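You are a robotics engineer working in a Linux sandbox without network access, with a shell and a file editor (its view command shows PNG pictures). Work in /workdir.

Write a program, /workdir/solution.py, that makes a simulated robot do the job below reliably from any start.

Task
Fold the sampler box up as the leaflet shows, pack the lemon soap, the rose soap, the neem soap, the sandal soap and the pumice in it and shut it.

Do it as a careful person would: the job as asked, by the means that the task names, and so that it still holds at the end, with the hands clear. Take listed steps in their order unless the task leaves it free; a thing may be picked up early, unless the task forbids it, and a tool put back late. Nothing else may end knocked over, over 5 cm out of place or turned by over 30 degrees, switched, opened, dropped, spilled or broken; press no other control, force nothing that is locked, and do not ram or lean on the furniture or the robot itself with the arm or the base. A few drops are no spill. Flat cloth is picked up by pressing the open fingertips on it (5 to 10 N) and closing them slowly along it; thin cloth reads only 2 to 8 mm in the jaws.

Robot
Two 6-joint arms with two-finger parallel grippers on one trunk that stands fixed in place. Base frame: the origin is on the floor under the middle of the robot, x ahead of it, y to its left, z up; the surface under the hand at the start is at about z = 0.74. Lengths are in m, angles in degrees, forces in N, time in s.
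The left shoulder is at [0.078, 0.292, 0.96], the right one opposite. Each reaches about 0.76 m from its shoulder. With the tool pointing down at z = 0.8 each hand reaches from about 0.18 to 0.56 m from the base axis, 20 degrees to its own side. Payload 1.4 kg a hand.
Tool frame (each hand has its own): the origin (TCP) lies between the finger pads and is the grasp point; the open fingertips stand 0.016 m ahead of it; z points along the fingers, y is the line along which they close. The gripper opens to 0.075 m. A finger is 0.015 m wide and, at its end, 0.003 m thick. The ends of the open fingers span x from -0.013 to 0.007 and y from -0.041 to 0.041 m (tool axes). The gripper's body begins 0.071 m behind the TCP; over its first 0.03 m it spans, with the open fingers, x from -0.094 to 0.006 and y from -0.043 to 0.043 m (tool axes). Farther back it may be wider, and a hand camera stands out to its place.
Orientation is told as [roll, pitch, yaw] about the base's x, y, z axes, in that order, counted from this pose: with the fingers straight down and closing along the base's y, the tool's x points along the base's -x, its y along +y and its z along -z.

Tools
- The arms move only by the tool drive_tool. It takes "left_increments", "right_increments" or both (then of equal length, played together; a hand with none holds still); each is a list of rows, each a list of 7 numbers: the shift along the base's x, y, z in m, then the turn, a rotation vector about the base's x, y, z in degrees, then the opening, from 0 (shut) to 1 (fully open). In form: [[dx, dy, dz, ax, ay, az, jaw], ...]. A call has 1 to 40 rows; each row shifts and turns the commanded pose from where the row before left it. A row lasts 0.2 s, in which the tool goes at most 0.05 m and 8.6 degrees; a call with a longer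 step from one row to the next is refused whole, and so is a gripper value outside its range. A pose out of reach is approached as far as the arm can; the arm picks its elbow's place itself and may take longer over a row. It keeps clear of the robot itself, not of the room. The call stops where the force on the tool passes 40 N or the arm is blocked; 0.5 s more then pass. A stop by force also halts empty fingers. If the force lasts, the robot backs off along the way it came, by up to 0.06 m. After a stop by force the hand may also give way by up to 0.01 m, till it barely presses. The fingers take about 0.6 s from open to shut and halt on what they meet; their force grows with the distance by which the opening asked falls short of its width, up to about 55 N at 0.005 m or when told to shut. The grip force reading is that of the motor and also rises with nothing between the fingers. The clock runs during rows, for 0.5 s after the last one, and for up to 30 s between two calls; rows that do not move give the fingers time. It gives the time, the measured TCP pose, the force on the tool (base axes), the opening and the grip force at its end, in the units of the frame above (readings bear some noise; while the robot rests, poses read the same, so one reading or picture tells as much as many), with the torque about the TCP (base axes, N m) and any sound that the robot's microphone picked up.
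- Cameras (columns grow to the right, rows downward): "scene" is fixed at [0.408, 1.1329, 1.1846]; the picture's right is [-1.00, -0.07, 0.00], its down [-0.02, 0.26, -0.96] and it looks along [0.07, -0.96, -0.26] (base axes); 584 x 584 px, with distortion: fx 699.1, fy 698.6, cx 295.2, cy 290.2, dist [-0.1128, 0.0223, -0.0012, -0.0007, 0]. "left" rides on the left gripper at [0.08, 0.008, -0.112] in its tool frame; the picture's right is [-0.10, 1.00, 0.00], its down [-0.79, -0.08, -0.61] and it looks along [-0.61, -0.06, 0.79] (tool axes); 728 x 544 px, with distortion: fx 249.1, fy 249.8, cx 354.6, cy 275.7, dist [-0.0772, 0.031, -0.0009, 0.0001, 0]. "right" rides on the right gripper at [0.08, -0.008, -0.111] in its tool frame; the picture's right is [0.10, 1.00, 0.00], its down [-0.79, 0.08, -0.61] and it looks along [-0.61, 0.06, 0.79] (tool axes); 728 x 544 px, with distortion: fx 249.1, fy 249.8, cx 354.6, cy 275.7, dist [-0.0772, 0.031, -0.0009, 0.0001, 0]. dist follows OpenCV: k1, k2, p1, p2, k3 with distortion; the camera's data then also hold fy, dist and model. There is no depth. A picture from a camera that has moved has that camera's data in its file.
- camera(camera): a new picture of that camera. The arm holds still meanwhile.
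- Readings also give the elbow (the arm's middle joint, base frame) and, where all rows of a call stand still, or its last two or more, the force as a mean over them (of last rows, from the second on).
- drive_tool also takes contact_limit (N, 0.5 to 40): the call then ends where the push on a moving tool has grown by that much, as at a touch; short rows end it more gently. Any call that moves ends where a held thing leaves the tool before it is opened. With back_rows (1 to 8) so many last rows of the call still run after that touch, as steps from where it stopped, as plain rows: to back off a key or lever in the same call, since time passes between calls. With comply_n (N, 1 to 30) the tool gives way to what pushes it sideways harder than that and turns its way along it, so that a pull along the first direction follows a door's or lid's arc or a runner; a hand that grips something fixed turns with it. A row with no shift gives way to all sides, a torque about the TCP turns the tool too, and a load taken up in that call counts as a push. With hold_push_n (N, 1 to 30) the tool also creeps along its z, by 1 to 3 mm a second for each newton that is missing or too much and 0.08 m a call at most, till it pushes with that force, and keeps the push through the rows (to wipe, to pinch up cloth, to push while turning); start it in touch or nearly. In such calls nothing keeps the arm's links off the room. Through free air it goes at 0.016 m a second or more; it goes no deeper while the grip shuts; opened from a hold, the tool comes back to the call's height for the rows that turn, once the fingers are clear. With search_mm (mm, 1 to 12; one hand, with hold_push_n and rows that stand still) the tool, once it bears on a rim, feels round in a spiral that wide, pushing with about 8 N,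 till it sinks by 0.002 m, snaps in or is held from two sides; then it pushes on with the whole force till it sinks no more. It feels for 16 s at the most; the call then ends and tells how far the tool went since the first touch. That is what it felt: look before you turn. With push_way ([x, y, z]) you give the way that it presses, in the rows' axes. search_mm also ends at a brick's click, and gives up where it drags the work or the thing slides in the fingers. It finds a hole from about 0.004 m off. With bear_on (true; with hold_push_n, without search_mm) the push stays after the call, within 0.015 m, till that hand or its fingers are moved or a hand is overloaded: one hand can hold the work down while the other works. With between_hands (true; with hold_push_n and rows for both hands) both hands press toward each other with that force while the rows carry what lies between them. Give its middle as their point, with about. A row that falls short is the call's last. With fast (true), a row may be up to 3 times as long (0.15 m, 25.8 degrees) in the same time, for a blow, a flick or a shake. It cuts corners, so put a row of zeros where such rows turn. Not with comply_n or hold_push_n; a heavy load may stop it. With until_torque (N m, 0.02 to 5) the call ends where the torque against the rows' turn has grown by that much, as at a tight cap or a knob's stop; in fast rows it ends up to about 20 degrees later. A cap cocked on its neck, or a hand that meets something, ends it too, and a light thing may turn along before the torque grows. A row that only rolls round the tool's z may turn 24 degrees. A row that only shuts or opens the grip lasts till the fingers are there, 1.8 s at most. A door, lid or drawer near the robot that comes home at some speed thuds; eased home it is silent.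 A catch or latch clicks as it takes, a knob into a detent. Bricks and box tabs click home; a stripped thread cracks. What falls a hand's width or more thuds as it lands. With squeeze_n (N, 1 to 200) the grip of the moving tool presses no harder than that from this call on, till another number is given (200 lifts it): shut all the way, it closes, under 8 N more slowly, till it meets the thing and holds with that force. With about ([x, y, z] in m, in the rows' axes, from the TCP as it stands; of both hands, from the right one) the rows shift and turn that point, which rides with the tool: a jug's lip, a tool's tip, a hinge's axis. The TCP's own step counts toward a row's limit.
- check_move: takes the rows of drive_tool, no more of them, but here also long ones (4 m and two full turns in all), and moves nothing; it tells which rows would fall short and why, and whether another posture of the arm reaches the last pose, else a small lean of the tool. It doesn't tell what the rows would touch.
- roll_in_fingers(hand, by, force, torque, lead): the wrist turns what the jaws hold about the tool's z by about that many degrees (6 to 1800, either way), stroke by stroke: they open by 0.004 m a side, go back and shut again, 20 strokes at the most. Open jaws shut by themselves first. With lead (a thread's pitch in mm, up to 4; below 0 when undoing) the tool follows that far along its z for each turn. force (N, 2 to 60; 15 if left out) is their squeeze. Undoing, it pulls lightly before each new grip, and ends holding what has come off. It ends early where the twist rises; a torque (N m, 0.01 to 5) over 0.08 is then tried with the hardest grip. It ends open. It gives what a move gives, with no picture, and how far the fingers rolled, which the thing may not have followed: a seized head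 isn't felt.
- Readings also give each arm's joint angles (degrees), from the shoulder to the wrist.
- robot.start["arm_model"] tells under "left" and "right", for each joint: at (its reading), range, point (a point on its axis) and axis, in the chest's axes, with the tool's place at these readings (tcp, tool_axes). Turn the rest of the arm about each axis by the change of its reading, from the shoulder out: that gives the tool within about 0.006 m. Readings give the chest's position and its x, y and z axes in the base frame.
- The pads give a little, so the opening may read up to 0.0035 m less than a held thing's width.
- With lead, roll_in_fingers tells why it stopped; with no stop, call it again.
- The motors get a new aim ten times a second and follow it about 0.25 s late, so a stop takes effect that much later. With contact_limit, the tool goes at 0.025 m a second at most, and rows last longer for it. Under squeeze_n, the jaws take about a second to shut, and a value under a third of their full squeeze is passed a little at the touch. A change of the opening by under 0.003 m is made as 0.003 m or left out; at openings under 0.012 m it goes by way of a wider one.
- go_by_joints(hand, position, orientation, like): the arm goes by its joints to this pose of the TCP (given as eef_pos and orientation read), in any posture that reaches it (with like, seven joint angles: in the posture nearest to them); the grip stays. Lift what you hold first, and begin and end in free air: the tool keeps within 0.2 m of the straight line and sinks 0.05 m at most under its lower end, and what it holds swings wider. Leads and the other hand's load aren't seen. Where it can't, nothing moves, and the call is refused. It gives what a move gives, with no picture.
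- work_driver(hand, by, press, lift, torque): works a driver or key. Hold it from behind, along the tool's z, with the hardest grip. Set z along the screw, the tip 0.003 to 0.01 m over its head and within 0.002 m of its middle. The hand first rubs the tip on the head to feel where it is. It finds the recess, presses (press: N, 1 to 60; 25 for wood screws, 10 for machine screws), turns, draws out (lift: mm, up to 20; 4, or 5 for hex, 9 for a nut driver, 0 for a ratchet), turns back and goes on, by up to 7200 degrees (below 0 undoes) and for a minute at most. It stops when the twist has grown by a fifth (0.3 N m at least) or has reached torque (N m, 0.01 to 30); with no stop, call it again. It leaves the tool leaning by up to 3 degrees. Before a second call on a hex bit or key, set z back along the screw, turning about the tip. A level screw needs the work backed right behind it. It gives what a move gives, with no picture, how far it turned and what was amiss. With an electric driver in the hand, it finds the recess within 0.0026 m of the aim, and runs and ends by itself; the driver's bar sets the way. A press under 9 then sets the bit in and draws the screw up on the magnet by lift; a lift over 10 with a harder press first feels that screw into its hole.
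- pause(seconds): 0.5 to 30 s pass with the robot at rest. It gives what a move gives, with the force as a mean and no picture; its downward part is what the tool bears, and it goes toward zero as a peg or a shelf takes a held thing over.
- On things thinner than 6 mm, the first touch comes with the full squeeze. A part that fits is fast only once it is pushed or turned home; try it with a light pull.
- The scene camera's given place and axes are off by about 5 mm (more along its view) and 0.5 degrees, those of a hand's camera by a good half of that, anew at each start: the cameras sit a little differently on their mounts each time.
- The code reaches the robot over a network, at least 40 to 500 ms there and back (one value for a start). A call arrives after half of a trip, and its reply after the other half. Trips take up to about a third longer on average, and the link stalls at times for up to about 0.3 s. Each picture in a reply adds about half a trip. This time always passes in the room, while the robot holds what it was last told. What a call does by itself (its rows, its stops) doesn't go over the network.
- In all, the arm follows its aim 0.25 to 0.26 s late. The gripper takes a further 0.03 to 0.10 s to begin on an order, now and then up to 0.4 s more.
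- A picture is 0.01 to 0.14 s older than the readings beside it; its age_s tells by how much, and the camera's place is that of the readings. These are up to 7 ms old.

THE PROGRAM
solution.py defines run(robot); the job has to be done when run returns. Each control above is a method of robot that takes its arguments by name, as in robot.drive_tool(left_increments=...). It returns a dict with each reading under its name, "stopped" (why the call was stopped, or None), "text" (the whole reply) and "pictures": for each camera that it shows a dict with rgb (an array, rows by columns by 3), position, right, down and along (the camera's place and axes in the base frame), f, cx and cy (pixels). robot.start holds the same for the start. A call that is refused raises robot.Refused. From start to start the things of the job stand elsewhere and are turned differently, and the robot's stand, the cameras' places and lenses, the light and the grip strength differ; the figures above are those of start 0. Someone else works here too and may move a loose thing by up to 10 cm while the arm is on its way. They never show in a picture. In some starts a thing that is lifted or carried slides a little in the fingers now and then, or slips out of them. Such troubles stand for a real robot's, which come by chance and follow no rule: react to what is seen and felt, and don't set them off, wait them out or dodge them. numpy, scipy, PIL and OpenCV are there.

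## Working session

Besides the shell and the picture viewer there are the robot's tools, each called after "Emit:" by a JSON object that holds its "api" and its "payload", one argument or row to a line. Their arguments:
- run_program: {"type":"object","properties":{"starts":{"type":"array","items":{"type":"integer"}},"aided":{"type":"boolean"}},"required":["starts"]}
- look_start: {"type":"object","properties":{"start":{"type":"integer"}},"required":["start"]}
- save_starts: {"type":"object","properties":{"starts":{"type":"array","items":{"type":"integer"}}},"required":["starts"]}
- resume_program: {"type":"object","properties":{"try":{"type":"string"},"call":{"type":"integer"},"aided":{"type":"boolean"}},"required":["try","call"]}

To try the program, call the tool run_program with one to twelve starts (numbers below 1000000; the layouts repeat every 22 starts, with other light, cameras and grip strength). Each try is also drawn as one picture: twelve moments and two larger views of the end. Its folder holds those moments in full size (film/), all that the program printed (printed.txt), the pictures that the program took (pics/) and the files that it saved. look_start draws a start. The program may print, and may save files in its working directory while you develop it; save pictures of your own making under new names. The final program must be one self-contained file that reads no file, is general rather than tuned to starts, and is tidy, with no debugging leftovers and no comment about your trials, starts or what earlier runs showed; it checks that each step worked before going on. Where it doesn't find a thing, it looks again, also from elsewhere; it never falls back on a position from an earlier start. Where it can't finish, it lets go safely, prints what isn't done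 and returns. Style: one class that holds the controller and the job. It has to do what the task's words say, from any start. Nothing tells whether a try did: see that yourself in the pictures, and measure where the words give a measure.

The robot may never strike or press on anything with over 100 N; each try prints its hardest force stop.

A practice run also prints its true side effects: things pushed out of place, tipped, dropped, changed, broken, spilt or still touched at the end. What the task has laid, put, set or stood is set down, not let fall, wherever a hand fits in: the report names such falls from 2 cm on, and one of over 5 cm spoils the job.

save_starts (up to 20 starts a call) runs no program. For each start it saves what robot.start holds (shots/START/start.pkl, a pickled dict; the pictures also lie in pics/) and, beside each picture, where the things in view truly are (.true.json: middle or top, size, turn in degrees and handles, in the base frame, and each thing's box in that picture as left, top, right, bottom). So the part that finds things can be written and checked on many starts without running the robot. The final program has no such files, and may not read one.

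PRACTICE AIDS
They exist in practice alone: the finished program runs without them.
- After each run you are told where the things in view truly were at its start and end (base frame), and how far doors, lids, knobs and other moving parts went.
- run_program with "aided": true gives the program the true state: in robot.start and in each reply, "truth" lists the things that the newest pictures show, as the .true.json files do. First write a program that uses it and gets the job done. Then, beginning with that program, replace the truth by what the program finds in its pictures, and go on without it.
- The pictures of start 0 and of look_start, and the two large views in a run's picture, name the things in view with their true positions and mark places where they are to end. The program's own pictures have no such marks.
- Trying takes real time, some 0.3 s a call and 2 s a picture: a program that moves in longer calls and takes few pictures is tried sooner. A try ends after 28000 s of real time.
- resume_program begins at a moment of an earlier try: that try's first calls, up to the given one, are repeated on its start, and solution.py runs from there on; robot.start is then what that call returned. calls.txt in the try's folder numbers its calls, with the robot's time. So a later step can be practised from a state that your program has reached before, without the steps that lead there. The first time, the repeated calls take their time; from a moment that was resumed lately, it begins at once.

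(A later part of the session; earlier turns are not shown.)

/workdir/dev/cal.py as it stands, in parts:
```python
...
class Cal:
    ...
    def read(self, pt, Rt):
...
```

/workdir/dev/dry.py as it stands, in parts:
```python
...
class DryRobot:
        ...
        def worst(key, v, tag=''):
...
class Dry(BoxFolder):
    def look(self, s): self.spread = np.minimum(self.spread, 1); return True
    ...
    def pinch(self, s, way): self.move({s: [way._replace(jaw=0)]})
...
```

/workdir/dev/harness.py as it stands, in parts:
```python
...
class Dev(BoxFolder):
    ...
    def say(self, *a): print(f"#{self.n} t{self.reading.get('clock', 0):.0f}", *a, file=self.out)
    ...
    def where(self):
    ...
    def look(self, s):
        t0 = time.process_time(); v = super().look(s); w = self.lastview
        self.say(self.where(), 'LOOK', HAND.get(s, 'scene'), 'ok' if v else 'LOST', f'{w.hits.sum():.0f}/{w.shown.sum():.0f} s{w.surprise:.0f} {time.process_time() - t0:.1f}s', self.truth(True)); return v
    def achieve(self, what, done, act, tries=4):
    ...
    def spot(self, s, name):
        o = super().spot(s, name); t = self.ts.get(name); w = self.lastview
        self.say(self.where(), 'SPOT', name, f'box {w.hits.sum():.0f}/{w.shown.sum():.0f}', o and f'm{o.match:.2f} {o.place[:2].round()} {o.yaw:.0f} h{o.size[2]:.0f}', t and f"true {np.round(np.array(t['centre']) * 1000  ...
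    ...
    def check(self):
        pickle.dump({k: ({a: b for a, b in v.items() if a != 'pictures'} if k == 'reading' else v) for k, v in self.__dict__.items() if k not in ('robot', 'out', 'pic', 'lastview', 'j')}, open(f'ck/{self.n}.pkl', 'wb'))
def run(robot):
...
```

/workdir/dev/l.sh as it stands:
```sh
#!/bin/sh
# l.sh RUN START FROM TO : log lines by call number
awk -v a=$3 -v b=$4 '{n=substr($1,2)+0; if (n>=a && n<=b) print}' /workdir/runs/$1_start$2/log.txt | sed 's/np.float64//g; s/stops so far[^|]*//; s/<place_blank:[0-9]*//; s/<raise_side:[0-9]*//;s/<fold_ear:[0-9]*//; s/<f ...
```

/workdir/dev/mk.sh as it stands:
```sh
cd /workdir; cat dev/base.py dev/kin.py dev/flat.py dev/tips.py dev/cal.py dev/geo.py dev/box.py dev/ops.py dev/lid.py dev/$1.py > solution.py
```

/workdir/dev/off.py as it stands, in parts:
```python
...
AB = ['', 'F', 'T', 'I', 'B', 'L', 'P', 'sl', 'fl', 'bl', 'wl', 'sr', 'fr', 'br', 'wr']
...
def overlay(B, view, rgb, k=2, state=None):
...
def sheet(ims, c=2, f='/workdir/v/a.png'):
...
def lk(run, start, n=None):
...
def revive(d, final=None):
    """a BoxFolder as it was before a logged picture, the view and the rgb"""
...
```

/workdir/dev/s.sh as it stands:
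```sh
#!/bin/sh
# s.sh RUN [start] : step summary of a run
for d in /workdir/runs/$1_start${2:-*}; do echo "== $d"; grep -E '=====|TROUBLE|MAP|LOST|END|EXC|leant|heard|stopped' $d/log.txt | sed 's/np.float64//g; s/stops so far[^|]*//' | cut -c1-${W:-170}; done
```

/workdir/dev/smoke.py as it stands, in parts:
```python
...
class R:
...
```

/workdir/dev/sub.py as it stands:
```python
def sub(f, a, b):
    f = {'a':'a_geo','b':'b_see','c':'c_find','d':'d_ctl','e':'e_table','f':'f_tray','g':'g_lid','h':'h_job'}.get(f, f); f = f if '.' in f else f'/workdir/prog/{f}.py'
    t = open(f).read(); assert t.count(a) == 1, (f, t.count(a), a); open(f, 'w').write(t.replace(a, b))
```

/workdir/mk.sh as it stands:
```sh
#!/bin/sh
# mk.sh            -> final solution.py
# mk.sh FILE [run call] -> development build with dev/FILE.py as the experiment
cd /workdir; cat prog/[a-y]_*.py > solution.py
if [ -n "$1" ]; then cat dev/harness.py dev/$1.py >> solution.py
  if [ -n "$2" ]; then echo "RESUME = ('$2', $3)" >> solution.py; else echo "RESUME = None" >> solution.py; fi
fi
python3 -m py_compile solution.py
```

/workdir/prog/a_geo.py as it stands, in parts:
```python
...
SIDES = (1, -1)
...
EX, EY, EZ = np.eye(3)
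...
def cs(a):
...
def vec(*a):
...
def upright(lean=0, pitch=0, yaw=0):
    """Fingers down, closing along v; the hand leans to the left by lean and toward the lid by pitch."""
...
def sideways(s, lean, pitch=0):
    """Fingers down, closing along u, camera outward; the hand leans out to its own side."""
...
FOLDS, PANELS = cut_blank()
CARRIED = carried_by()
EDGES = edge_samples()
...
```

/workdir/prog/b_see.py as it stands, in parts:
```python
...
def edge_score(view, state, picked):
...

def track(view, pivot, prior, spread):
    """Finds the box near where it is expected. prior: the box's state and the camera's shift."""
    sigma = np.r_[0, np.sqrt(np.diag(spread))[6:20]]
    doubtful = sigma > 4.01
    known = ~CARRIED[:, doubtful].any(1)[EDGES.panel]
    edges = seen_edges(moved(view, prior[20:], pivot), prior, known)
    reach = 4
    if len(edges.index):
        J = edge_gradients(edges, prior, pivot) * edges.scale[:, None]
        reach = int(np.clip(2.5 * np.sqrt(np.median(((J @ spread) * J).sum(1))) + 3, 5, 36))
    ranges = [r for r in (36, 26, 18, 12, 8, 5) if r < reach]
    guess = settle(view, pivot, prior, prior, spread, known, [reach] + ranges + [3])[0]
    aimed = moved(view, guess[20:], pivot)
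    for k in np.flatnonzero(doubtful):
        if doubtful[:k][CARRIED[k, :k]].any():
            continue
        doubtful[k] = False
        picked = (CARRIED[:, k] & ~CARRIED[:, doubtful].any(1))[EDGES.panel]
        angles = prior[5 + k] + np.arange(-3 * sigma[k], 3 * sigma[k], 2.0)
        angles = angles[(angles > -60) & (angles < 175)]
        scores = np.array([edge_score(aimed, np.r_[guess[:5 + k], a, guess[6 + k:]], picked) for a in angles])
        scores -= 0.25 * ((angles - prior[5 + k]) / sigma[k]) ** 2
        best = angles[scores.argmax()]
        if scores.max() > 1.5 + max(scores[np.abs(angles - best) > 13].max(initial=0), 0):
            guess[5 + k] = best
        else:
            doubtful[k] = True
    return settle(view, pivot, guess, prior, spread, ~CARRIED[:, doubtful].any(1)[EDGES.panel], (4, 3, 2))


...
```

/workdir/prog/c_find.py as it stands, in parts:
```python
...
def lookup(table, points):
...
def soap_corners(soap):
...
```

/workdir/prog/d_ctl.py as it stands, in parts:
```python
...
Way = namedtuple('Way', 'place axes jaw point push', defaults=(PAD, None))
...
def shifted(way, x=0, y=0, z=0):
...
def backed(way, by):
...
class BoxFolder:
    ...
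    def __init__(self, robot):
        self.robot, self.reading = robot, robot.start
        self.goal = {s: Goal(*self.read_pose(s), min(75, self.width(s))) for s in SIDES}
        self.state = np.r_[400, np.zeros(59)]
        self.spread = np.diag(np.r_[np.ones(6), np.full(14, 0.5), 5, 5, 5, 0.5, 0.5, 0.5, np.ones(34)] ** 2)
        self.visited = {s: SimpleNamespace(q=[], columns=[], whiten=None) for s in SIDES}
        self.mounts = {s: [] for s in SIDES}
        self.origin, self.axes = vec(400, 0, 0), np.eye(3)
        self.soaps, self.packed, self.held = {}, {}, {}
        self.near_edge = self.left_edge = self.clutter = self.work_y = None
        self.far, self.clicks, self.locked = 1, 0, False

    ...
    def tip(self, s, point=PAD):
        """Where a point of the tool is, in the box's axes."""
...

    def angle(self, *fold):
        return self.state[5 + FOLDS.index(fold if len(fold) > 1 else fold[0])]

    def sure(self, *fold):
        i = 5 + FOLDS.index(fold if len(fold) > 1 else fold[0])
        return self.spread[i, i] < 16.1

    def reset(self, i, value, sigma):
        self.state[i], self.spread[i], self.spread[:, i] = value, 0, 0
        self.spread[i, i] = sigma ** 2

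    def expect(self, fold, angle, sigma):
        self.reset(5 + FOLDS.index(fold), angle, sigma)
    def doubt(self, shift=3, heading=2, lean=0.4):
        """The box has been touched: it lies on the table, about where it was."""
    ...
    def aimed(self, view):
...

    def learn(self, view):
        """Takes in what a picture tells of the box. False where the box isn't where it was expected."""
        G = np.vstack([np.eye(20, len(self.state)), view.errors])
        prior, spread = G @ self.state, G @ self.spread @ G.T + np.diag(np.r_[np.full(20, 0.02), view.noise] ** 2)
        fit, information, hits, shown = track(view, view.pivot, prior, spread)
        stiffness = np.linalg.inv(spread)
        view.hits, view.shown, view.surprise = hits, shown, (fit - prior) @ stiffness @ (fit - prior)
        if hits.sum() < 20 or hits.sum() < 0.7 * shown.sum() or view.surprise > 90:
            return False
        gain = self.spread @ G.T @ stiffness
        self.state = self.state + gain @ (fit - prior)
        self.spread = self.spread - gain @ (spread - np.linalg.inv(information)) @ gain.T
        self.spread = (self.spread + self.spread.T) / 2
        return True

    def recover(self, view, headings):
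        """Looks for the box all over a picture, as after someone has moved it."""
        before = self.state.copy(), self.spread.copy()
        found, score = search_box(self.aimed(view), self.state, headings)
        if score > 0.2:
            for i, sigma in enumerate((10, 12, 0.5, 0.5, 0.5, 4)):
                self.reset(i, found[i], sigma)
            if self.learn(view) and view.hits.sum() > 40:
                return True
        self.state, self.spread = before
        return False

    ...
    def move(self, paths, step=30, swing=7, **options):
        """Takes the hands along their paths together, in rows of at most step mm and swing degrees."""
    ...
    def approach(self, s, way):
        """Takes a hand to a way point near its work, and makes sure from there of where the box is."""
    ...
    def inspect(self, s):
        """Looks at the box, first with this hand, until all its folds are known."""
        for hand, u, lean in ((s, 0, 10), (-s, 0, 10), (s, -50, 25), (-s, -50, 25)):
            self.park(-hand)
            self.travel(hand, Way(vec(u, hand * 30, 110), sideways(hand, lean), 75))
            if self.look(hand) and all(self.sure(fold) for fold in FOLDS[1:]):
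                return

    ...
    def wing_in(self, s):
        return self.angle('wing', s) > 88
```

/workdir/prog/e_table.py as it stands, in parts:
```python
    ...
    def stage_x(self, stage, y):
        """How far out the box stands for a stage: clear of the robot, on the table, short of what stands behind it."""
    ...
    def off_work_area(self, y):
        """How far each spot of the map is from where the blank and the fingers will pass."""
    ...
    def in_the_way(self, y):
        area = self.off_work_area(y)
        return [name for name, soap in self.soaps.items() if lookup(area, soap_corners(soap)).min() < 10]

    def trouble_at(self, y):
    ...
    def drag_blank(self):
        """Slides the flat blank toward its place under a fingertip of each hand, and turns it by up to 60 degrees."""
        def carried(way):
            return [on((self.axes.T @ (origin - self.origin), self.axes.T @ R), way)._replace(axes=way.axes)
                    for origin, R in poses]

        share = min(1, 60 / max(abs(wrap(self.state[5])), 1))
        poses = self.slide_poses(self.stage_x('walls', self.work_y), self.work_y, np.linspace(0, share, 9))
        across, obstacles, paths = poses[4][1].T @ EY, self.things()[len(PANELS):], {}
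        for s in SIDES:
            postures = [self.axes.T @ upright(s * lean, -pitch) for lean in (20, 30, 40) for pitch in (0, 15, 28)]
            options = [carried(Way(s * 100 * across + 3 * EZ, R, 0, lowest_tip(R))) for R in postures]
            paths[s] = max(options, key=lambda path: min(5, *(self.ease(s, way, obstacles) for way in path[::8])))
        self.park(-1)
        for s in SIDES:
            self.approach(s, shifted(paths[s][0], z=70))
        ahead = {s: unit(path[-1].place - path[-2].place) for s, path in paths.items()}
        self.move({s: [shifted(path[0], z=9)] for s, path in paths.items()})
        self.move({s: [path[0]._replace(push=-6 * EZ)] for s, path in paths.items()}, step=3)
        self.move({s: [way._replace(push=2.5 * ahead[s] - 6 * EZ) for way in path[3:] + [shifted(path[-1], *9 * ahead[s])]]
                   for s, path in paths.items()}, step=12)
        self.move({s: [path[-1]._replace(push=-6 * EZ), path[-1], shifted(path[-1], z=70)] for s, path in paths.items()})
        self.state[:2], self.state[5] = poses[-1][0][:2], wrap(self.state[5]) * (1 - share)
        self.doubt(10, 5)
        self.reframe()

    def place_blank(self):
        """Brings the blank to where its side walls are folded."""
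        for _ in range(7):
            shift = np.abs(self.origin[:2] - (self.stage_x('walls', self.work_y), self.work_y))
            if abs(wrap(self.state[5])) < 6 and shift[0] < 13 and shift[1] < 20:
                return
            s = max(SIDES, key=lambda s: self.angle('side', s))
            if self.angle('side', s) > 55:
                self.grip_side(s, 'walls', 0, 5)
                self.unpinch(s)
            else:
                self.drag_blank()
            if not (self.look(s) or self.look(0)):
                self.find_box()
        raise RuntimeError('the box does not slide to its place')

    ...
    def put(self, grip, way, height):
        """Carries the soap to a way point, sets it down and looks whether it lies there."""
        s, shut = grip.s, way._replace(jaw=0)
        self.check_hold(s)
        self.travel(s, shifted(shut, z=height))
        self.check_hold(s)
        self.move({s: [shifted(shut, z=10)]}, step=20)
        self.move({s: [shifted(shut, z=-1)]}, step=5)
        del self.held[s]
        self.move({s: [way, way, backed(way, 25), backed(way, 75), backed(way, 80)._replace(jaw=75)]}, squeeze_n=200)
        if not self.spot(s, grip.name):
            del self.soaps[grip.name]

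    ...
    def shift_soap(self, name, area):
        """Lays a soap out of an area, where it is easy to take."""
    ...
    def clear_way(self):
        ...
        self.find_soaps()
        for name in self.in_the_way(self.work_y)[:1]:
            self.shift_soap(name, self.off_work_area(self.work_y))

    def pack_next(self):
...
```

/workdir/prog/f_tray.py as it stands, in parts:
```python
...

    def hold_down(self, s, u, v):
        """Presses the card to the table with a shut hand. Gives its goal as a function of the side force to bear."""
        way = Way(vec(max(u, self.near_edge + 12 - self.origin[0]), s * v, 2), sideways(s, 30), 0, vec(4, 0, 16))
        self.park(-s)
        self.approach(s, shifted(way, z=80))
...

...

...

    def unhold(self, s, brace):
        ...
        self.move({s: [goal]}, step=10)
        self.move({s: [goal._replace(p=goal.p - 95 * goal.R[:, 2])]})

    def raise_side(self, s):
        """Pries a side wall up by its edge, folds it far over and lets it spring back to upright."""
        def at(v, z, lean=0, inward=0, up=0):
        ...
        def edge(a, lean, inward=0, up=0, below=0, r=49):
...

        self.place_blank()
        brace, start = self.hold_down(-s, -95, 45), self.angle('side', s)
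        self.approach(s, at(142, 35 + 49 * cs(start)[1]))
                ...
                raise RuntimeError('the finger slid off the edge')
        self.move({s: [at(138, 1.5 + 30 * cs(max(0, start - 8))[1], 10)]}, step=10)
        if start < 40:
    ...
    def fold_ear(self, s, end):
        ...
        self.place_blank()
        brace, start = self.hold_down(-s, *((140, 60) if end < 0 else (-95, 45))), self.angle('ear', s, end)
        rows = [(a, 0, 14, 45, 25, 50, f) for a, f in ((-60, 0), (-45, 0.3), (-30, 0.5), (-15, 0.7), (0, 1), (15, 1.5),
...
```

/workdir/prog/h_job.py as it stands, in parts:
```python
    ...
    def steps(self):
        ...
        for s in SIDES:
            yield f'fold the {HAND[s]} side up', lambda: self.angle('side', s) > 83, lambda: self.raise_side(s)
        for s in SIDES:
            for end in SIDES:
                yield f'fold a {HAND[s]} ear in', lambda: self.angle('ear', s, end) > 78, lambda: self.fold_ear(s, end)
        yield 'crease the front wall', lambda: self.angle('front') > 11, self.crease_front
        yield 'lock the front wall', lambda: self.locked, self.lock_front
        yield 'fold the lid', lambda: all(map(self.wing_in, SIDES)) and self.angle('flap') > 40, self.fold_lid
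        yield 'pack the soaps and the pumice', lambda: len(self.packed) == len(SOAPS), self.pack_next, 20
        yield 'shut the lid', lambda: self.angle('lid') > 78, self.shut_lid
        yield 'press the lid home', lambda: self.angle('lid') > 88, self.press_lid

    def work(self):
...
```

View /workdir/v/a.png

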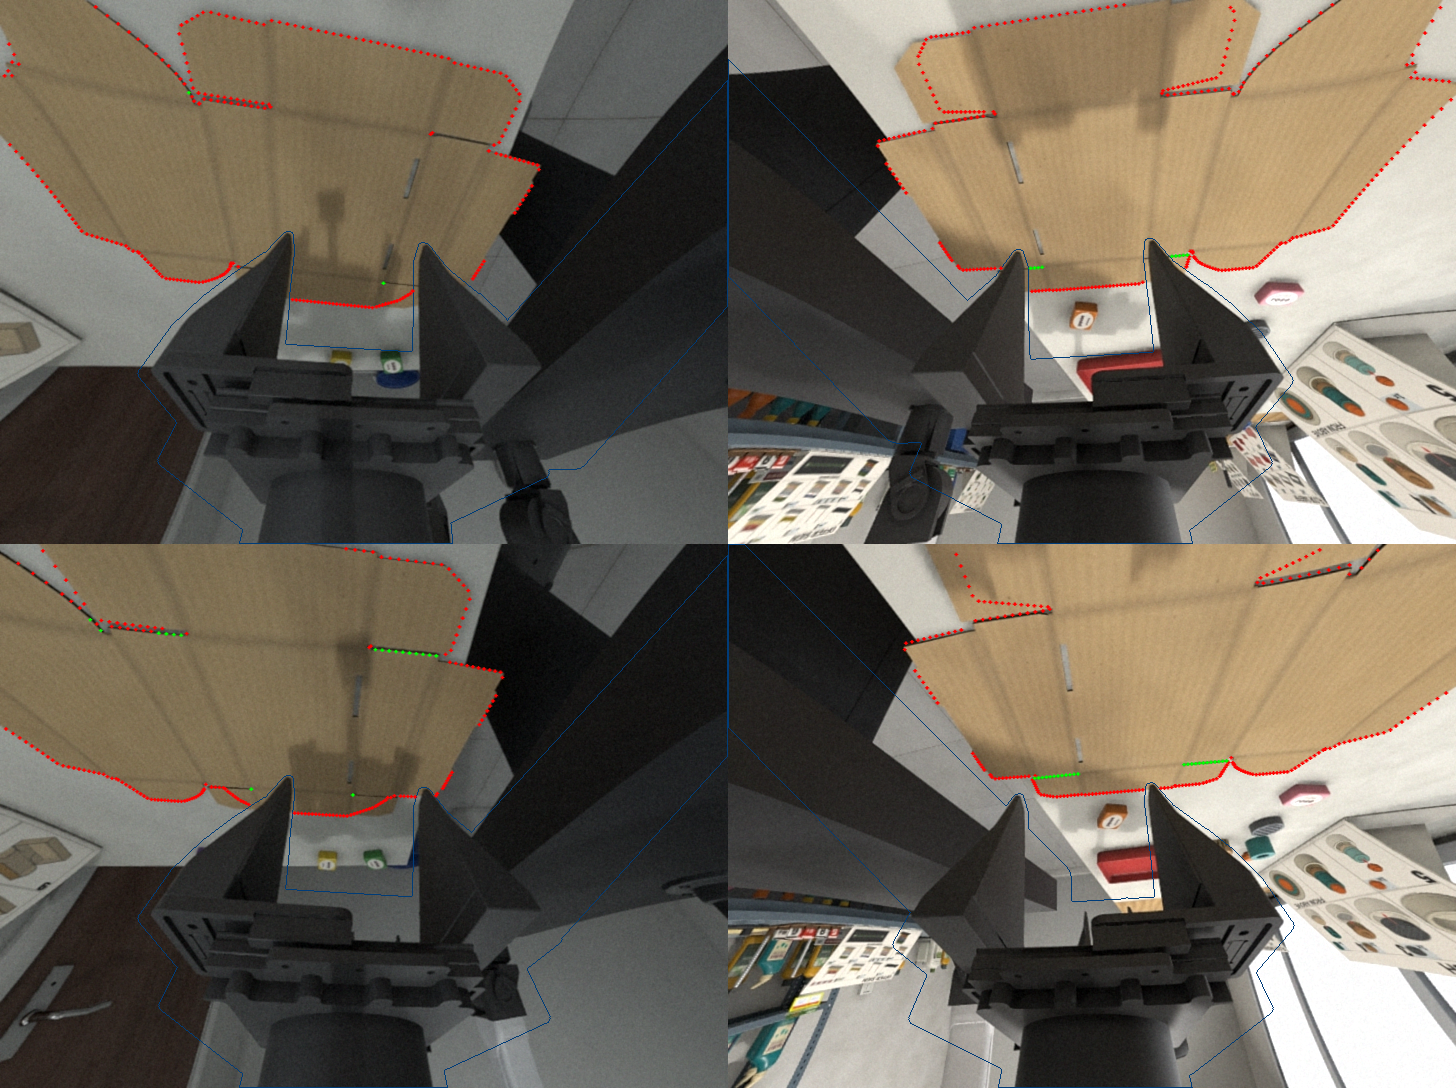

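```bash
cd /workdir && python3 - <<'E'
exec(open('dev/sub.py').read())
sub('b','''def track(view, pivot, prior, spread):
    """Finds the box near where it is expected. prior: the box's state and the camera's shift."""''','''def track(view, pivot, prior, spread, earlier):
    """Finds the box near where it is expected; earlier views help with the folds. prior: box state, camera shift."""''')
sub('b',"scores = np.array([edge_score(aimed, np.r_[guess[:5 + k], a, guess[6 + k:]], picked) for a in angles])",
"""scores = np.array([sum(edge_score(one, np.r_[guess[:5 + k], a, guess[6 + k:]], picked)
                               for one in [aimed] + earlier) for a in angles])""")
sub('b',"if scores.max() > 1.5 + max(scores[np.abs(angles - best) > 13].max(initial=0), 0):","if scores.max() > 1.5 + 1.25 * scores[np.abs(angles - best) > 13].max(initial=0):")
t=open('prog/d_ctl.py').read()
a=t.index("    def learn(self, view):"); b=t.index("    def recover(self")
t=t[:a]+'''    def fit(self, view):
        """The estimate as it would be after a picture, and how well the picture's edges match each panel."""
        G = np.vstack([np.eye(20, len(self.state)), view.errors])
        prior, spread = G @ self.state, G @ self.spread @ G.T + np.diag(np.r_[np.full(20, 0.02), view.noise] ** 2)
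        found, information, hits, shown = track(view, view.pivot, prior, spread, [self.aimed(v) for v in self.recent])
        stiffness = np.linalg.inv(spread)
        gain = self.spread @ G.T @ stiffness
        spread = self.spread - gain @ (spread - np.linalg.inv(information)) @ gain.T
        return SimpleNamespace(state=self.state + gain @ (found - prior), spread=(spread + spread.T) / 2, hits=hits,
                               shown=shown, surprise=(found - prior) @ stiffness @ (found - prior))

    def learn(self, view):
        """Takes in what a picture tells of the box. False where the box isn't where it was expected."""
        view.fit = fit = self.fit(view)
        amiss = [k for k, fold in enumerate(FOLDS) if k and self.sure(fold) and fit.hits[k] < 0.4 * fit.shown[k] - 2.5]
        if amiss and fit.hits.sum() > 30:
            before = self.state.copy(), self.spread.copy()
            for k in np.flatnonzero(CARRIED[:, amiss].any(1)):
                self.spread[5 + k, 5 + k] += (45 if k in amiss else 6) ** 2
            again = self.fit(view)
            self.state, self.spread = before
            if again.hits.sum() > fit.hits.sum() + 8:
                view.fit = fit = again
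        unsure = CARRIED[:, [not self.sure(fold) for fold in FOLDS]].any(1) & (fit.hits < 0.5 * fit.shown)
        if fit.hits.sum() < max(20, 0.7 * fit.shown[~unsure].sum()) or fit.surprise > 90:
            return False
        self.state, self.spread, self.recent = fit.state, fit.spread, self.recent[-2:] + [view]
        return True

'''+t[b:]
open('prog/d_ctl.py','w').write(t)
sub('d',"view.hits.sum() > 40","view.fit.hits.sum() > 40")
sub('d',"self.mounts = {s: [] for s in SIDES}","self.mounts, self.recent = {s: [] for s in SIDES}, []")
sub('d',"""        self.spread[i, i] = sigma ** 2

    def expect""","""        self.spread[i, i], self.recent = sigma ** 2, []

    def expect""")
sub('d','''    def angle(self, *fold):
        return self.state[5 + FOLDS.index(fold if len(fold) > 1 else fold[0])]

    def sure(self, *fold):
        i = 5 + FOLDS.index(fold if len(fold) > 1 else fold[0])
        return self.spread[i, i] < 16.1
''','''    def angle(self, *fold):
        return self.state[5 + FOLDS.index(fold if len(fold) > 1 else fold[0])]

    def sure(self, fold):
        return fold == 'base' or self.spread[(5 + FOLDS.index(fold),) * 2] < 16.1

    def folded(self, fold, least):
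        return self.sure(fold) and self.angle(fold) > least
''')
sub('d',"return self.angle('wing', s) > 88","return self.folded(('wing', s), 88)")
sub('d',"for fold in FOLDS[1:]):","for fold in FOLDS):")
sub('h',"lambda: self.angle('side', s) > 83","lambda: self.folded(('side', s), 83)")
sub('h',"lambda: self.angle('ear', s, end) > 78","lambda: self.folded(('ear', s, end), 78)")
sub('h',"lambda: self.angle('front') > 11","lambda: self.folded('front', 11)")
sub('h',"self.angle('flap') > 40","self.folded('flap', 40)")
sub('h',"lambda: self.angle('lid') > 78","lambda: self.folded('lid', 78)")
sub('h',"lambda: self.angle('lid') > 88","lambda: self.folded('lid', 88)")
sub('e',"self.angle('side', s) > 55:","self.folded(('side', s), 55):")
# drag
sub('e',"""        self.move({s: [path[0]._replace(push=-6 * EZ)] for s, path in paths.items()}, step=3)
        self.move({s: [way._replace(push=2.5 * ahead[s] - 6 * EZ) for way in path[3:] + [shifted(path[-1], *9 * ahead[s])]]
                   for s, path in paths.items()}, step=12)
        self.move({s: [path[-1]._replace(push=-6 * EZ), path[-1], shifted(path[-1], z=70)] for s, path in paths.items()})""",
"""        self.move({s: [path[0]._replace(push=-9 * EZ)] for s, path in paths.items()}, step=3)
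        self.move({s: [way._replace(push=-9 * EZ) for way in path[2:] + [shifted(path[-1], *15 * ahead[s]), path[-1]]]
                   for s, path in paths.items()}, step=12)
        self.move({s: [path[-1], shifted(path[-1], z=70)] for s, path in paths.items()})""")
sub('e',"backed(way, 25), backed(way, 75), backed(way, 80)._replace(jaw=75)]}","shifted(way, z=25), shifted(way, z=70), shifted(way, z=75)._replace(jaw=75)]}")
sub('e','''        for name in self.in_the_way(self.work_y)[:1]:
            self.shift_soap(name, self.off_work_area(self.work_y))''','''        for name in self.in_the_way(self.work_y)[:1]:
            self.shift_soap(name, self.off_work_area(self.work_y))
            self.laid_aside.append(name)''')
sub('e',"        return [name for name, soap in self.soaps.items() if lookup(area, soap_corners(soap)).min() < 10]","""        return [name for name, soap in self.soaps.items()
                if lookup(area, soap_corners(soap)).min() < (10, 3, 3, 0)[min(3, self.laid_aside.count(name))]]""")
sub('d',"self.soaps, self.packed, self.held = {}, {}, {}","self.soaps, self.packed, self.held, self.laid_aside = {}, {}, {}, []")
# pry
t=open('prog/f_tray.py').read()
a=t.index("        self.place_blank()\n        brace, start = self.hold_down(-s, -95, 45)"); b=t.index("        self.move({s: [at(138, 1.5 + 30")
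t=t[:a]+'''        def by_pad(way):
            return way._replace(axes=upright(s * 8), jaw=75, point=vec(-2, s * 37.5, 16))

        self.place_blank()
        brace, start = self.hold_down(-s, -95), self.angle('side', s)
        self.approach(s, by_pad(at(140, 35)) if start < 6 else at(142, 35 + 49 * cs(start)[1]))
        self.expect(('side', s), 90, 32)
        for end in SIDES:
            self.expect(('ear', s, end), -15, 14)
        if start < 6:
            self.move({s: [by_pad(at(136, 20)), by_pad(at(136, 5))]})
            self.move({s: [by_pad(at(*row)) for row in ((134, -1), (130.5, -1, 0, 3, -2), (130.5, -1, 0, 8, -2))],
                       -s: [brace(), brace(), brace(6 * s)]}, step=3)
            self.move({s: [by_pad(edge(a, 0, 7, 2 - a / 12)) for a in (8, 16, 24, 32)]}, step=3)
            slipped = s * self.tip(s, vec(-2, s * 37.5, 16))[1] < 114
            self.move({s: [by_pad(at(*row)) for row in ((130, 20), (138, 12), (140, 45))] + [at(140, 45, 10)],
                       -s: [brace()]}, step=12)
            if slipped:
                raise RuntimeError('the finger slid off the edge')
'''+t[b:]
open('prog/f_tray.py','w').write(t)
sub('f','''    def hold_down(self, s, u, v):''','''    def hold_down(self, s, u):''')
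sub('f',"""        way = Way(vec(max(u, self.near_edge + 12 - self.origin[0]), s * v, 2), sideways(s, 30), 0, vec(4, 0, 16))""",
"""        u = max(u, self.near_edge + 12 - self.origin[0])
        way = Way(vec(u, s * (45 if -200 < u < -75 else 60 if u > 0 else 75), 2), sideways(s, 30), 0, vec(4, 0, 16))""".replace('-200 < u < -75','u < -75'))
sub('f',"self.hold_down(-s, *((140, 60) if end < 0 else (-95, 45)))","self.hold_down(-s, 140 if end < 0 else -95)")
sub('dev/harness.py',"w = self.lastview\n        self.say(self.where(), 'LOOK'","w = self.lastview.fit\n        self.say(self.where(), 'LOOK'")
sub('dev/harness.py',"t = self.ts.get(name); w = self.lastview","t = self.ts.get(name); w = self.lastview.fit")
sub('dev/harness.py',"'pic', 'lastview', 'j')","'pic', 'lastview', 'j', 'recent')")
E
cat dev/dry.py
```

```text
"""offline rehearsal of the real program: reach and clearances. usage: dry.py x0 y0 [heading]"""
exec(open('/workdir/dev/off.py').read())
def reading(P, J):
    r = {'text': '', 'stopped': None}
    for s in SIDES:
        r[HAND[s] + '_eef_pos'] = (P[s][0] + TABLE) / 1000; r[HAND[s] + '_orientation'] = Rotation.from_matrix(P[s][1] @ DOWN).as_euler('xyz', degrees=True); r[HAND[s] + '_gripper_width'] = max(J[s], 3) / 1000
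    return r
class DryRobot:
    def __init__(r):
        r.P = {s: (vec(300, s * 200, 220), DOWN) for s in SIDES}; r.J = {s: 75 for s in SIDES}; r.start = reading(r.P, r.J); r.stats = {}; r.t = 0; r.low = []
    def pause(r, seconds): r.t += seconds; return reading(r.P, r.J)
    def drive_tool(r, left_increments=None, right_increments=None, **k):
        rows = {s: v for s, v in ((1, left_increments), (-1, right_increments)) if v}; f = sys._getframe(1); names = []
        while f: names.append((f.f_code.co_name, f.f_lineno, ','.join(str(f.f_locals[k]) for k in ('s', 'end') if k in f.f_locals and f.f_code.co_name in OPS))); f = f.f_back
        free = any(n == 'travel' for n, *_ in names); op = next((a for a in names if a[0] in OPS), ('?', 0, '')); S = r.stats.setdefault(op[0] + (f' {op[2]} {op[1] - OPS.get(op[0], 0)}' if FINE else ''), {})
        def worst(key, v, tag=''):
            if v < S.get(key, (1e9,))[0]: S[key] = (v, f"{op[1] - OPS.get(op[0], 0)}{'t' * free}{tag}")
        for i in range(len(next(iter(rows.values())))):
            r.t += 0.2
            for s in rows: w = np.array(rows[s][i]); r.P[s] = (r.P[s][0] + w[:3] * 1000, turn(w[3:6]) @ r.P[s][1]); r.J[s] = w[6] * 75
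            A = {}
            for s in SIDES:
                q, m = inverse(s, *r.P[s]); A[s] = arm_solids(s, q, *r.P[s], r.J[s])
                if s in rows:
                    worst('reach', m, HAND[s][0] + 'J%d' % (1 + np.minimum(q - JOINT_LOW, JOINT_HIGH - q).argmin())); worst('beam', clearance(A[s], [BEAM], 60), HAND[s][0]); p = np.vstack(A[s][10:]); worst('low', p[:, 2].min(), HAND[s][0])
                    p = np.vstack(A[s]); r.low += list(p[p[:, 2] < 45])
                    if free: worst('box', clearance(A[s], box_solids(r.B.state), 30), HAND[s][0])
            g = clearance(A[1], A[-1], 70); worst('arms', g, pair(A[1], A[-1]) if g < min(60, S.get('arms', (60,))[0]) else '')
        r.t += 0.6; return reading(r.P, r.J)
OPS = {n: getattr(BoxFolder, n).__code__.co_firstlineno for n in 'raise_side fold_ear crease_front lock_front take_lid fold_wing hand_over fold_flap shut_lid inspect'.split()}
_wl = within_limits
def within_limits(s, goal, point):
    g = _wl(s, goal, point); f = sys._getframe(1); names = []
    while f: names.append((f.f_code.co_name, f.f_lineno)); f = f.f_back
    op = next((a for a in names if a[0] in OPS), None)
    if op and not any(n in ('travel', 'unpinch', 'rise', 'unhold') for n, _ in names):
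        t = -np.linalg.norm(turn_of(g.R @ goal.R.T)); S = LAST[0].stats.setdefault(op[0] + (f' {s} {op[1] - OPS[op[0]]}' if FINE else ''), {})
        if t < S.get('tilt', (0,))[0]: S['tilt'] = (t, f'{op[1] - OPS[op[0]]}{HAND[s][0]}')
    return g
LAST = [None]
class Dry(BoxFolder):
    def look(self, s): self.spread = np.minimum(self.spread, 1); return True
    def pushing(self, s, goal, force, point=PAD): return super().pushing(s, goal, force if PUSH else None, point)
    def pinch(self, s, way): self.move({s: [way._replace(jaw=0)]})
    def move(self, paths, **k):
        self.last = {**getattr(self, 'last', {}), **{s: p[-1] for s, p in paths.items()}}; super().move(paths, **k)
    def tip(self, s, point=PAD): w = self.last[s]; return w.place + w.axes @ (point - w.point)
FINE = os.environ.get('FINE'); PUSH = os.environ.get('PUSH', '0') == '1'
PARTS = ['f'] * 10 + ['body', 'motor', 'boom', 'cam', 'J5', 'link', 'fore']
def pair(A, B): g, a, b = min((gap(x, y), a, b) for x, a in zip(A, PARTS) for y, b in zip(B, PARTS)); return f':{a}/{b}'
def rehearse(x, y, h=0, far=None, only=None):
    R = LAST[0] = DryRobot(); B = R.B = Dry(R); B.state[[0, 1, 5]] = x, y, h; B.reframe(); B.near_edge = float(os.environ.get('EDGE', 200)); B.far = far or (1 if y < 0 else -1)
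    def go(f, *a):
        try: f(*a)
        except RuntimeError as e: R.stats.setdefault(f.__name__, {})['ERR'] = (0, str(e))
    def put(**k):
        for n, v in k.items(): B.state[5 + AB.index(n)] = v
    if only in (None, 'tray'):
        for s in SIDES: go(B.raise_side, s)
        for s in SIDES:
            for e in SIDES: go(B.fold_ear, s, e)
    put(sl=90, sr=90, fl=90, fr=90, bl=90, br=90)
    if only in (None, 'front'): go(B.crease_front); go(B.lock_front)
    put(F=90, T=80, I=99)
    if only in (None, 'lid'): go(B.fold_lid)
    put(B=38, L=20, P=56, wl=101, wr=101)
    if only in (None, 'shut'): go(B.shut_lid)
    return R
def report(R):
    for op, S in R.stats.items():
        t = '  '.join(f'{k} {v:.0f}@{w}' for k, (v, w) in S.items() if v < dict(tilt=-1, reach=0, beam=30, low=40, arms=45, box=10, ERR=1)[k])
        if t: print(f'  {op:18s}', t)
if __name__ == '__main__':
    for a in sys.argv[1:]:
        t0 = time.time(); a = a.split(','); R = rehearse(*map(float, a[:3]), only=a[3] if len(a) > 3 else None); print(a, 'robot %.0f s, cpu %.0f s' % (R.t, time.time() - t0)); report(R)
```

```bash
cd /workdir && python3 - <<'E'
exec(open('dev/sub.py').read())
sub('dev/dry.py',"    def pinch(self, s, way)","    def place_blank(self): pass\n    def stage_x(self, stage, y): return self.state[0]\n    def pinch(self, s, way)")
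sub('dev/dry.py',"B.far = far or","B.work_y = y; B.far = far or")
sub('dev/dry.py',"def look(self, s): self.spread = np.minimum(self.spread, 1); return True","def look(self, s): self.spread = np.minimum(self.spread, 1); return True\n    def folded(self, fold, least): return self.angle(fold) > least")
E
cat > /tmp/t1.py <<'E'
exec(open('/workdir/dev/off.py').read())
def show(B): return ' '.join(f"{AB[k]}{B.state[5+k]:.0f}{'?'*(not B.sure(f))}" for k,f in enumerate(FOLDS) if k and (abs(B.state[5+k])>1.5 or not B.sure(f)))
def seq(run,start,ns):
    B=None
    for n in ns:
        d=lk(run,start,n); C,v,rgb=revive(d,B and vars(B)); C.recent=B.recent if B else []; B=C; t0=time.time(); ok=B.learn(v); print(run,start,n,ok,f'{v.fit.hits.sum():.0f}/{v.fit.shown.sum():.0f} {time.time()-t0:.1f}s',show(B),'| true',{k:round(x) for k,x in d['T'].items() if abs(x)>1.5})
if __name__=='__main__':
    seq(75,7,(53,56,59)); seq(75,2,(192,195,198)); seq(75,2,[n for n in lk(75,2) if 162<n<177]); seq(73,0,[74]); 
E
python3 /tmp/t1.py; python3 dev/dry.py 358,-55,0,tray 358,55,0,tray;  EDGE=316 python3 dev/dry.py 385,-35,0,tray
```

```text
75 7 53 True 184/210 0.1s sl90? fl-25? bl-25? | true {}
75 7 56 True 248/261 0.3s  | true {}
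75 7 59 True 210/224 0.0s  | true {}
75 2 192 False 129/197 0.3s sl116 fl4 bl-25? sr90? fr-25? br-25? | true {}
75 2 195 True 172/175 0.4s F-0? T1? I1? bl-2 sr90? fr-25? br-25? | true {}
75 2 198 True 159/161 0.4s F-0? T1? I1? sr6? | true {}
75 2 167 True 210/221 0.1s sl90? fl-25? bl-25? | true {}
75 2 170 True 254/260 0.3s  | true {}
75 2 173 True 205/208 0.0s  | true {}
75 2 176 True 207/219 0.4s  | true {}
73 0 74 False 230/323 0.4s sl90? fl-25? bl-25? | true {'fl': -16, 'sl': 89, 'bl': -16}
['358', '-55', '0', 'tray'] robot 236 s, cpu 2 s
  fold_ear           arms 40@33:J5/cam
['358', '55', '0', 'tray'] robot 236 s, cpu 2 s
  fold_ear           arms 41@33:cam/J5
['385', '-35', '0', 'tray'] robot 233 s, cpu 2 s
```

```bash
cd /workdir && python3 - <<'E'
exec(open('dev/sub.py').read())
sub('d','''        amiss = [k for k, fold in enumerate(FOLDS) if k and self.sure(fold) and fit.hits[k] < 0.4 * fit.shown[k] - 2.5]
        if amiss and fit.hits.sum() > 30:
            before = self.state.copy(), self.spread.copy()
            for k in np.flatnonzero(CARRIED[:, amiss].any(1)):
                self.spread[5 + k, 5 + k] += (45 if k in amiss else 6) ** 2
            again = self.fit(view)
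            self.state, self.spread = before
            if again.hits.sum() > fit.hits.sum() + 8:
                view.fit = fit = again
        unsure = CARRIED[:, [not self.sure(fold) for fold in FOLDS]].any(1) & (fit.hits < 0.5 * fit.shown)
        if fit.hits.sum() < max(20, 0.7 * fit.shown[~unsure].sum()) or fit.surprise > 90:
''','''        amiss = np.flatnonzero(fit.hits[1:] < 0.4 * fit.shown[1:] - 2.5) + 1
        for k in amiss[np.argsort((fit.hits - fit.shown)[amiss])][:3 * (fit.hits.sum() > 30)]:
            spread = self.spread
            self.spread = spread.copy()
            for i in np.flatnonzero(CARRIED[:, k]):
                self.spread[5 + i, 5 + i] += (45 if i == k else 8) ** 2
            again, self.spread = self.fit(view), spread
            if again.hits.sum() > fit.hits.sum() + 8:
                view.fit = fit = again
                break
        if fit.hits.sum() < max(20, 0.7 * fit.shown.sum()) or fit.surprise > 90:
''')
E
cat > /tmp/t2.py <<'E'
exec(open('/tmp/t1.py').read().split("if __name__")[0])
B,v,rgb=revive(lk(73,0,74)); f=B.fit(v); print(dict(zip(AB,zip(f.hits.round(),f.shown.round()))))
B.state=f.state;a=B.aimed(v); k=FOLDS.index(('side',1))
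print(np.round([edge_score(a,np.r_[B.state[:5+k],x,B.state[6+k:20]],EDGES.panel==k) for x in range(-6,170,4)]).astype(int))
sheet([overlay(B,v,rgb,2)],1)
E
python3 /tmp/t1.py | tail -8; python3 /tmp/t2.py | sed 's/np.float64//g'
```

```text
75 2 192 False 129/197 0.3s sl116 fl4 bl-25? sr90? fr-25? br-25? | true {}
75 2 195 False 123/189 0.6s sl116 fl4 bl-25? sr90? fr-25? br-25? | true {}
75 2 198 False 110/159 0.4s sl116 fl4 bl-25? sr90? fr-25? br-25? | true {}
75 2 167 True 210/221 0.1s sl90? fl-25? bl-25? | true {}
75 2 170 True 254/260 0.3s  | true {}
75 2 173 True 205/208 0.0s  | true {}
75 2 176 True 207/219 0.5s  | true {}
73 0 74 False 230/323 0.6s sl90? fl-25? bl-25? | true {'fl': -16, 'sl': 89, 'bl': -16}
{'': ((1.0), (26.0)), 'F': ((2.0), (2.0)), 'T': ((0.0), (0.0)), 'I': ((35.0), (35.0)), 'B': ((0.0), (1.0)), 'L': ((4.0), (6.0)), 'P': ((31.0), (43.0)), 'sl': ((17.0), (50.0)), 'fl': ((18.0), (32.0)), 'bl': ((14.0), (27.0)), 'wl': ((8.0), (30.0)), 'sr': ((25.0), (25.0)), 'fr': ((8.0), (8.0)), 'br': ((6.0), (6.0)), 'wr': ((30.0), (30.0))}
[ -9  -9  -9  -9  -8  -8  -8  -8  -8  -8  -8  -8  -8  -8  -8  -8  -8  -8  -8  -8  -7  -4  -9 -10   4  -2 -10 -11 -11 -11 -11 -11 -11 -11 -11  -3  -3  -3  -3  -3  -3  -3  -3  -3]
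```

View /workdir/v/a.png

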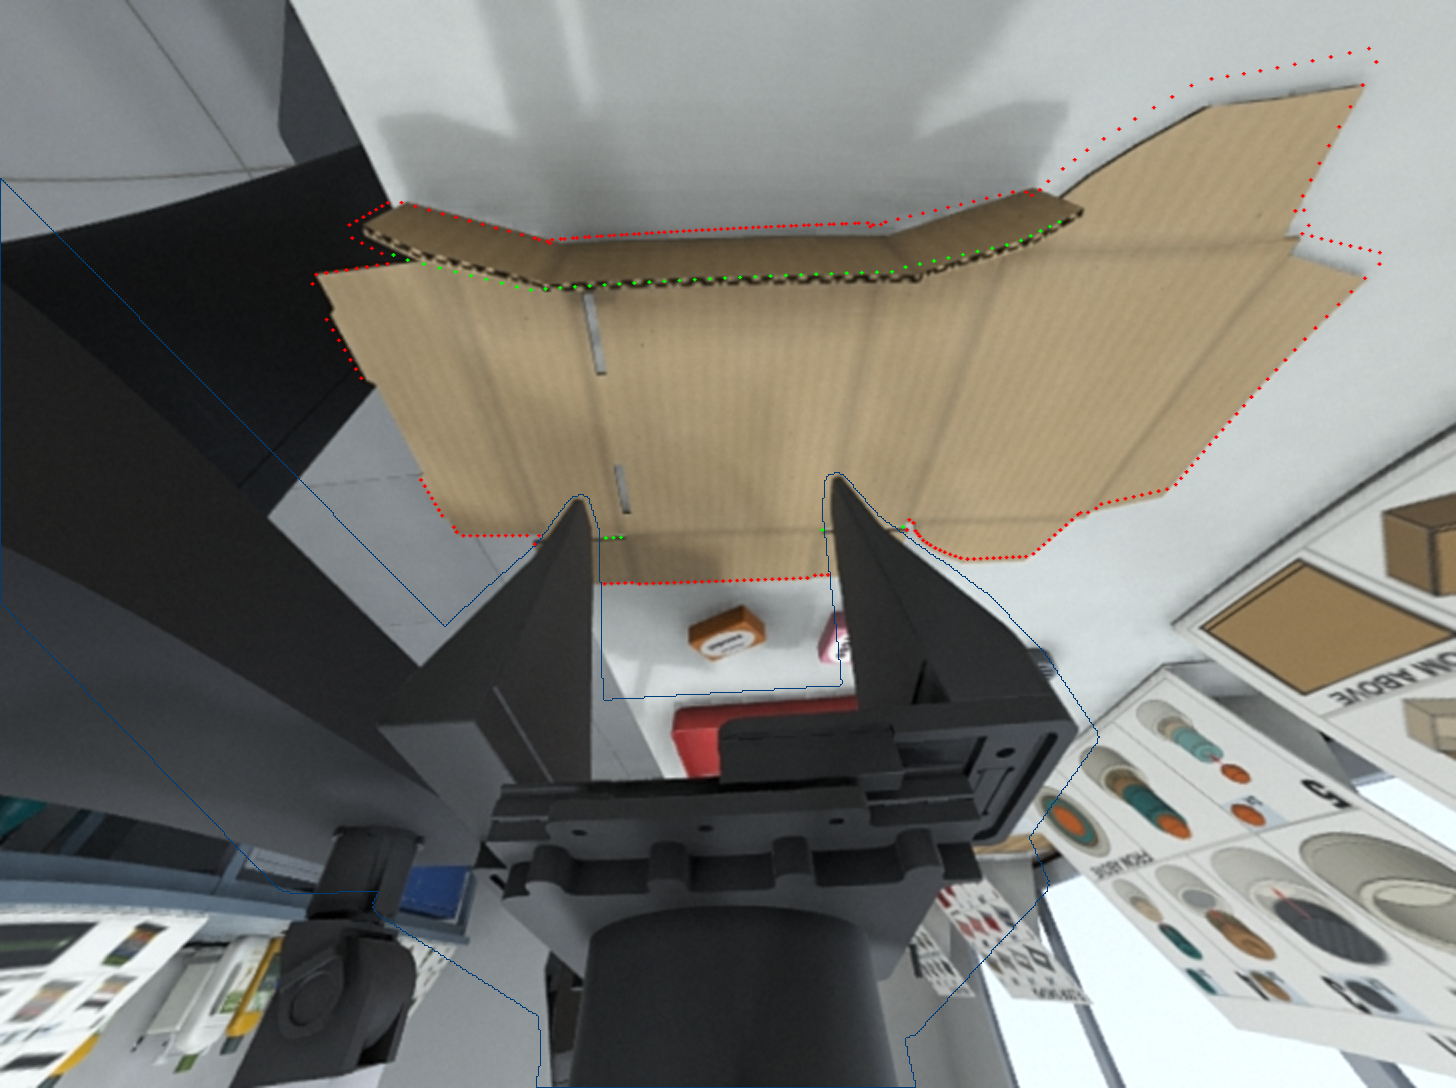

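```bash
cd /workdir && python3 - <<'E'
exec(open('dev/sub.py').read())
sub('d','''        for k in amiss[np.argsort((fit.hits - fit.shown)[amiss])][:3 * (fit.hits.sum() > 30)]:
            spread = self.spread
            self.spread = spread.copy()
            for i in np.flatnonzero(CARRIED[:, k]):
                self.spread[5 + i, 5 + i] += (45 if i == k else 8) ** 2
''','''        worst = amiss[np.argsort((fit.hits - fit.shown)[amiss])].tolist()
        for suspects in (worst[:1], worst[1:2], worst)[:len(worst) * (fit.hits.sum() > 30)]:
            spread = self.spread
            self.spread = spread.copy()
            for k in np.flatnonzero(CARRIED[:, suspects].any(1)):
                self.spread[5 + k, 5 + k] += (45 if k in suspects else 8) ** 2
''')
sub('f',"""        self.move({s: [goal._replace(p=goal.p - 95 * goal.R[:, 2])]})
""","""        self.move({s: [goal._replace(p=goal.p - 95 * goal.R[:, 2])]})
        self.doubt(4, 3)
""")
E
python3 /tmp/t1.py | tail -8;  cat > dev/x2.py <<'E'
def experiment(D):
    D.work()
experiment.tries = 2
E
sh mk.sh x2 && timeout 900 python3 dev/smoke.py 7 | tail -1; grep EXC -A12 /tmp/smoke/log.txt
```

```text
75 2 192 False 129/197 0.3s sl116 fl4 bl-25? sr90? fr-25? br-25? | true {}
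75 2 195 False 123/189 0.4s sl116 fl4 bl-25? sr90? fr-25? br-25? | true {}
75 2 198 False 110/159 0.3s sl116 fl4 bl-25? sr90? fr-25? br-25? | true {}
75 2 167 True 210/221 0.1s sl90? fl-25? bl-25? | true {}
75 2 170 True 254/260 0.2s  | true {}
75 2 173 True 205/208 0.0s  | true {}
75 2 176 True 207/219 0.3s  | true {}
73 0 74 False 230/323 0.5s sl90? fl-25? bl-25? | true {'fl': -16, 'sl': 89, 'bl': -16}
Not done: I could not fold the left side up, nor what comes after that.
```

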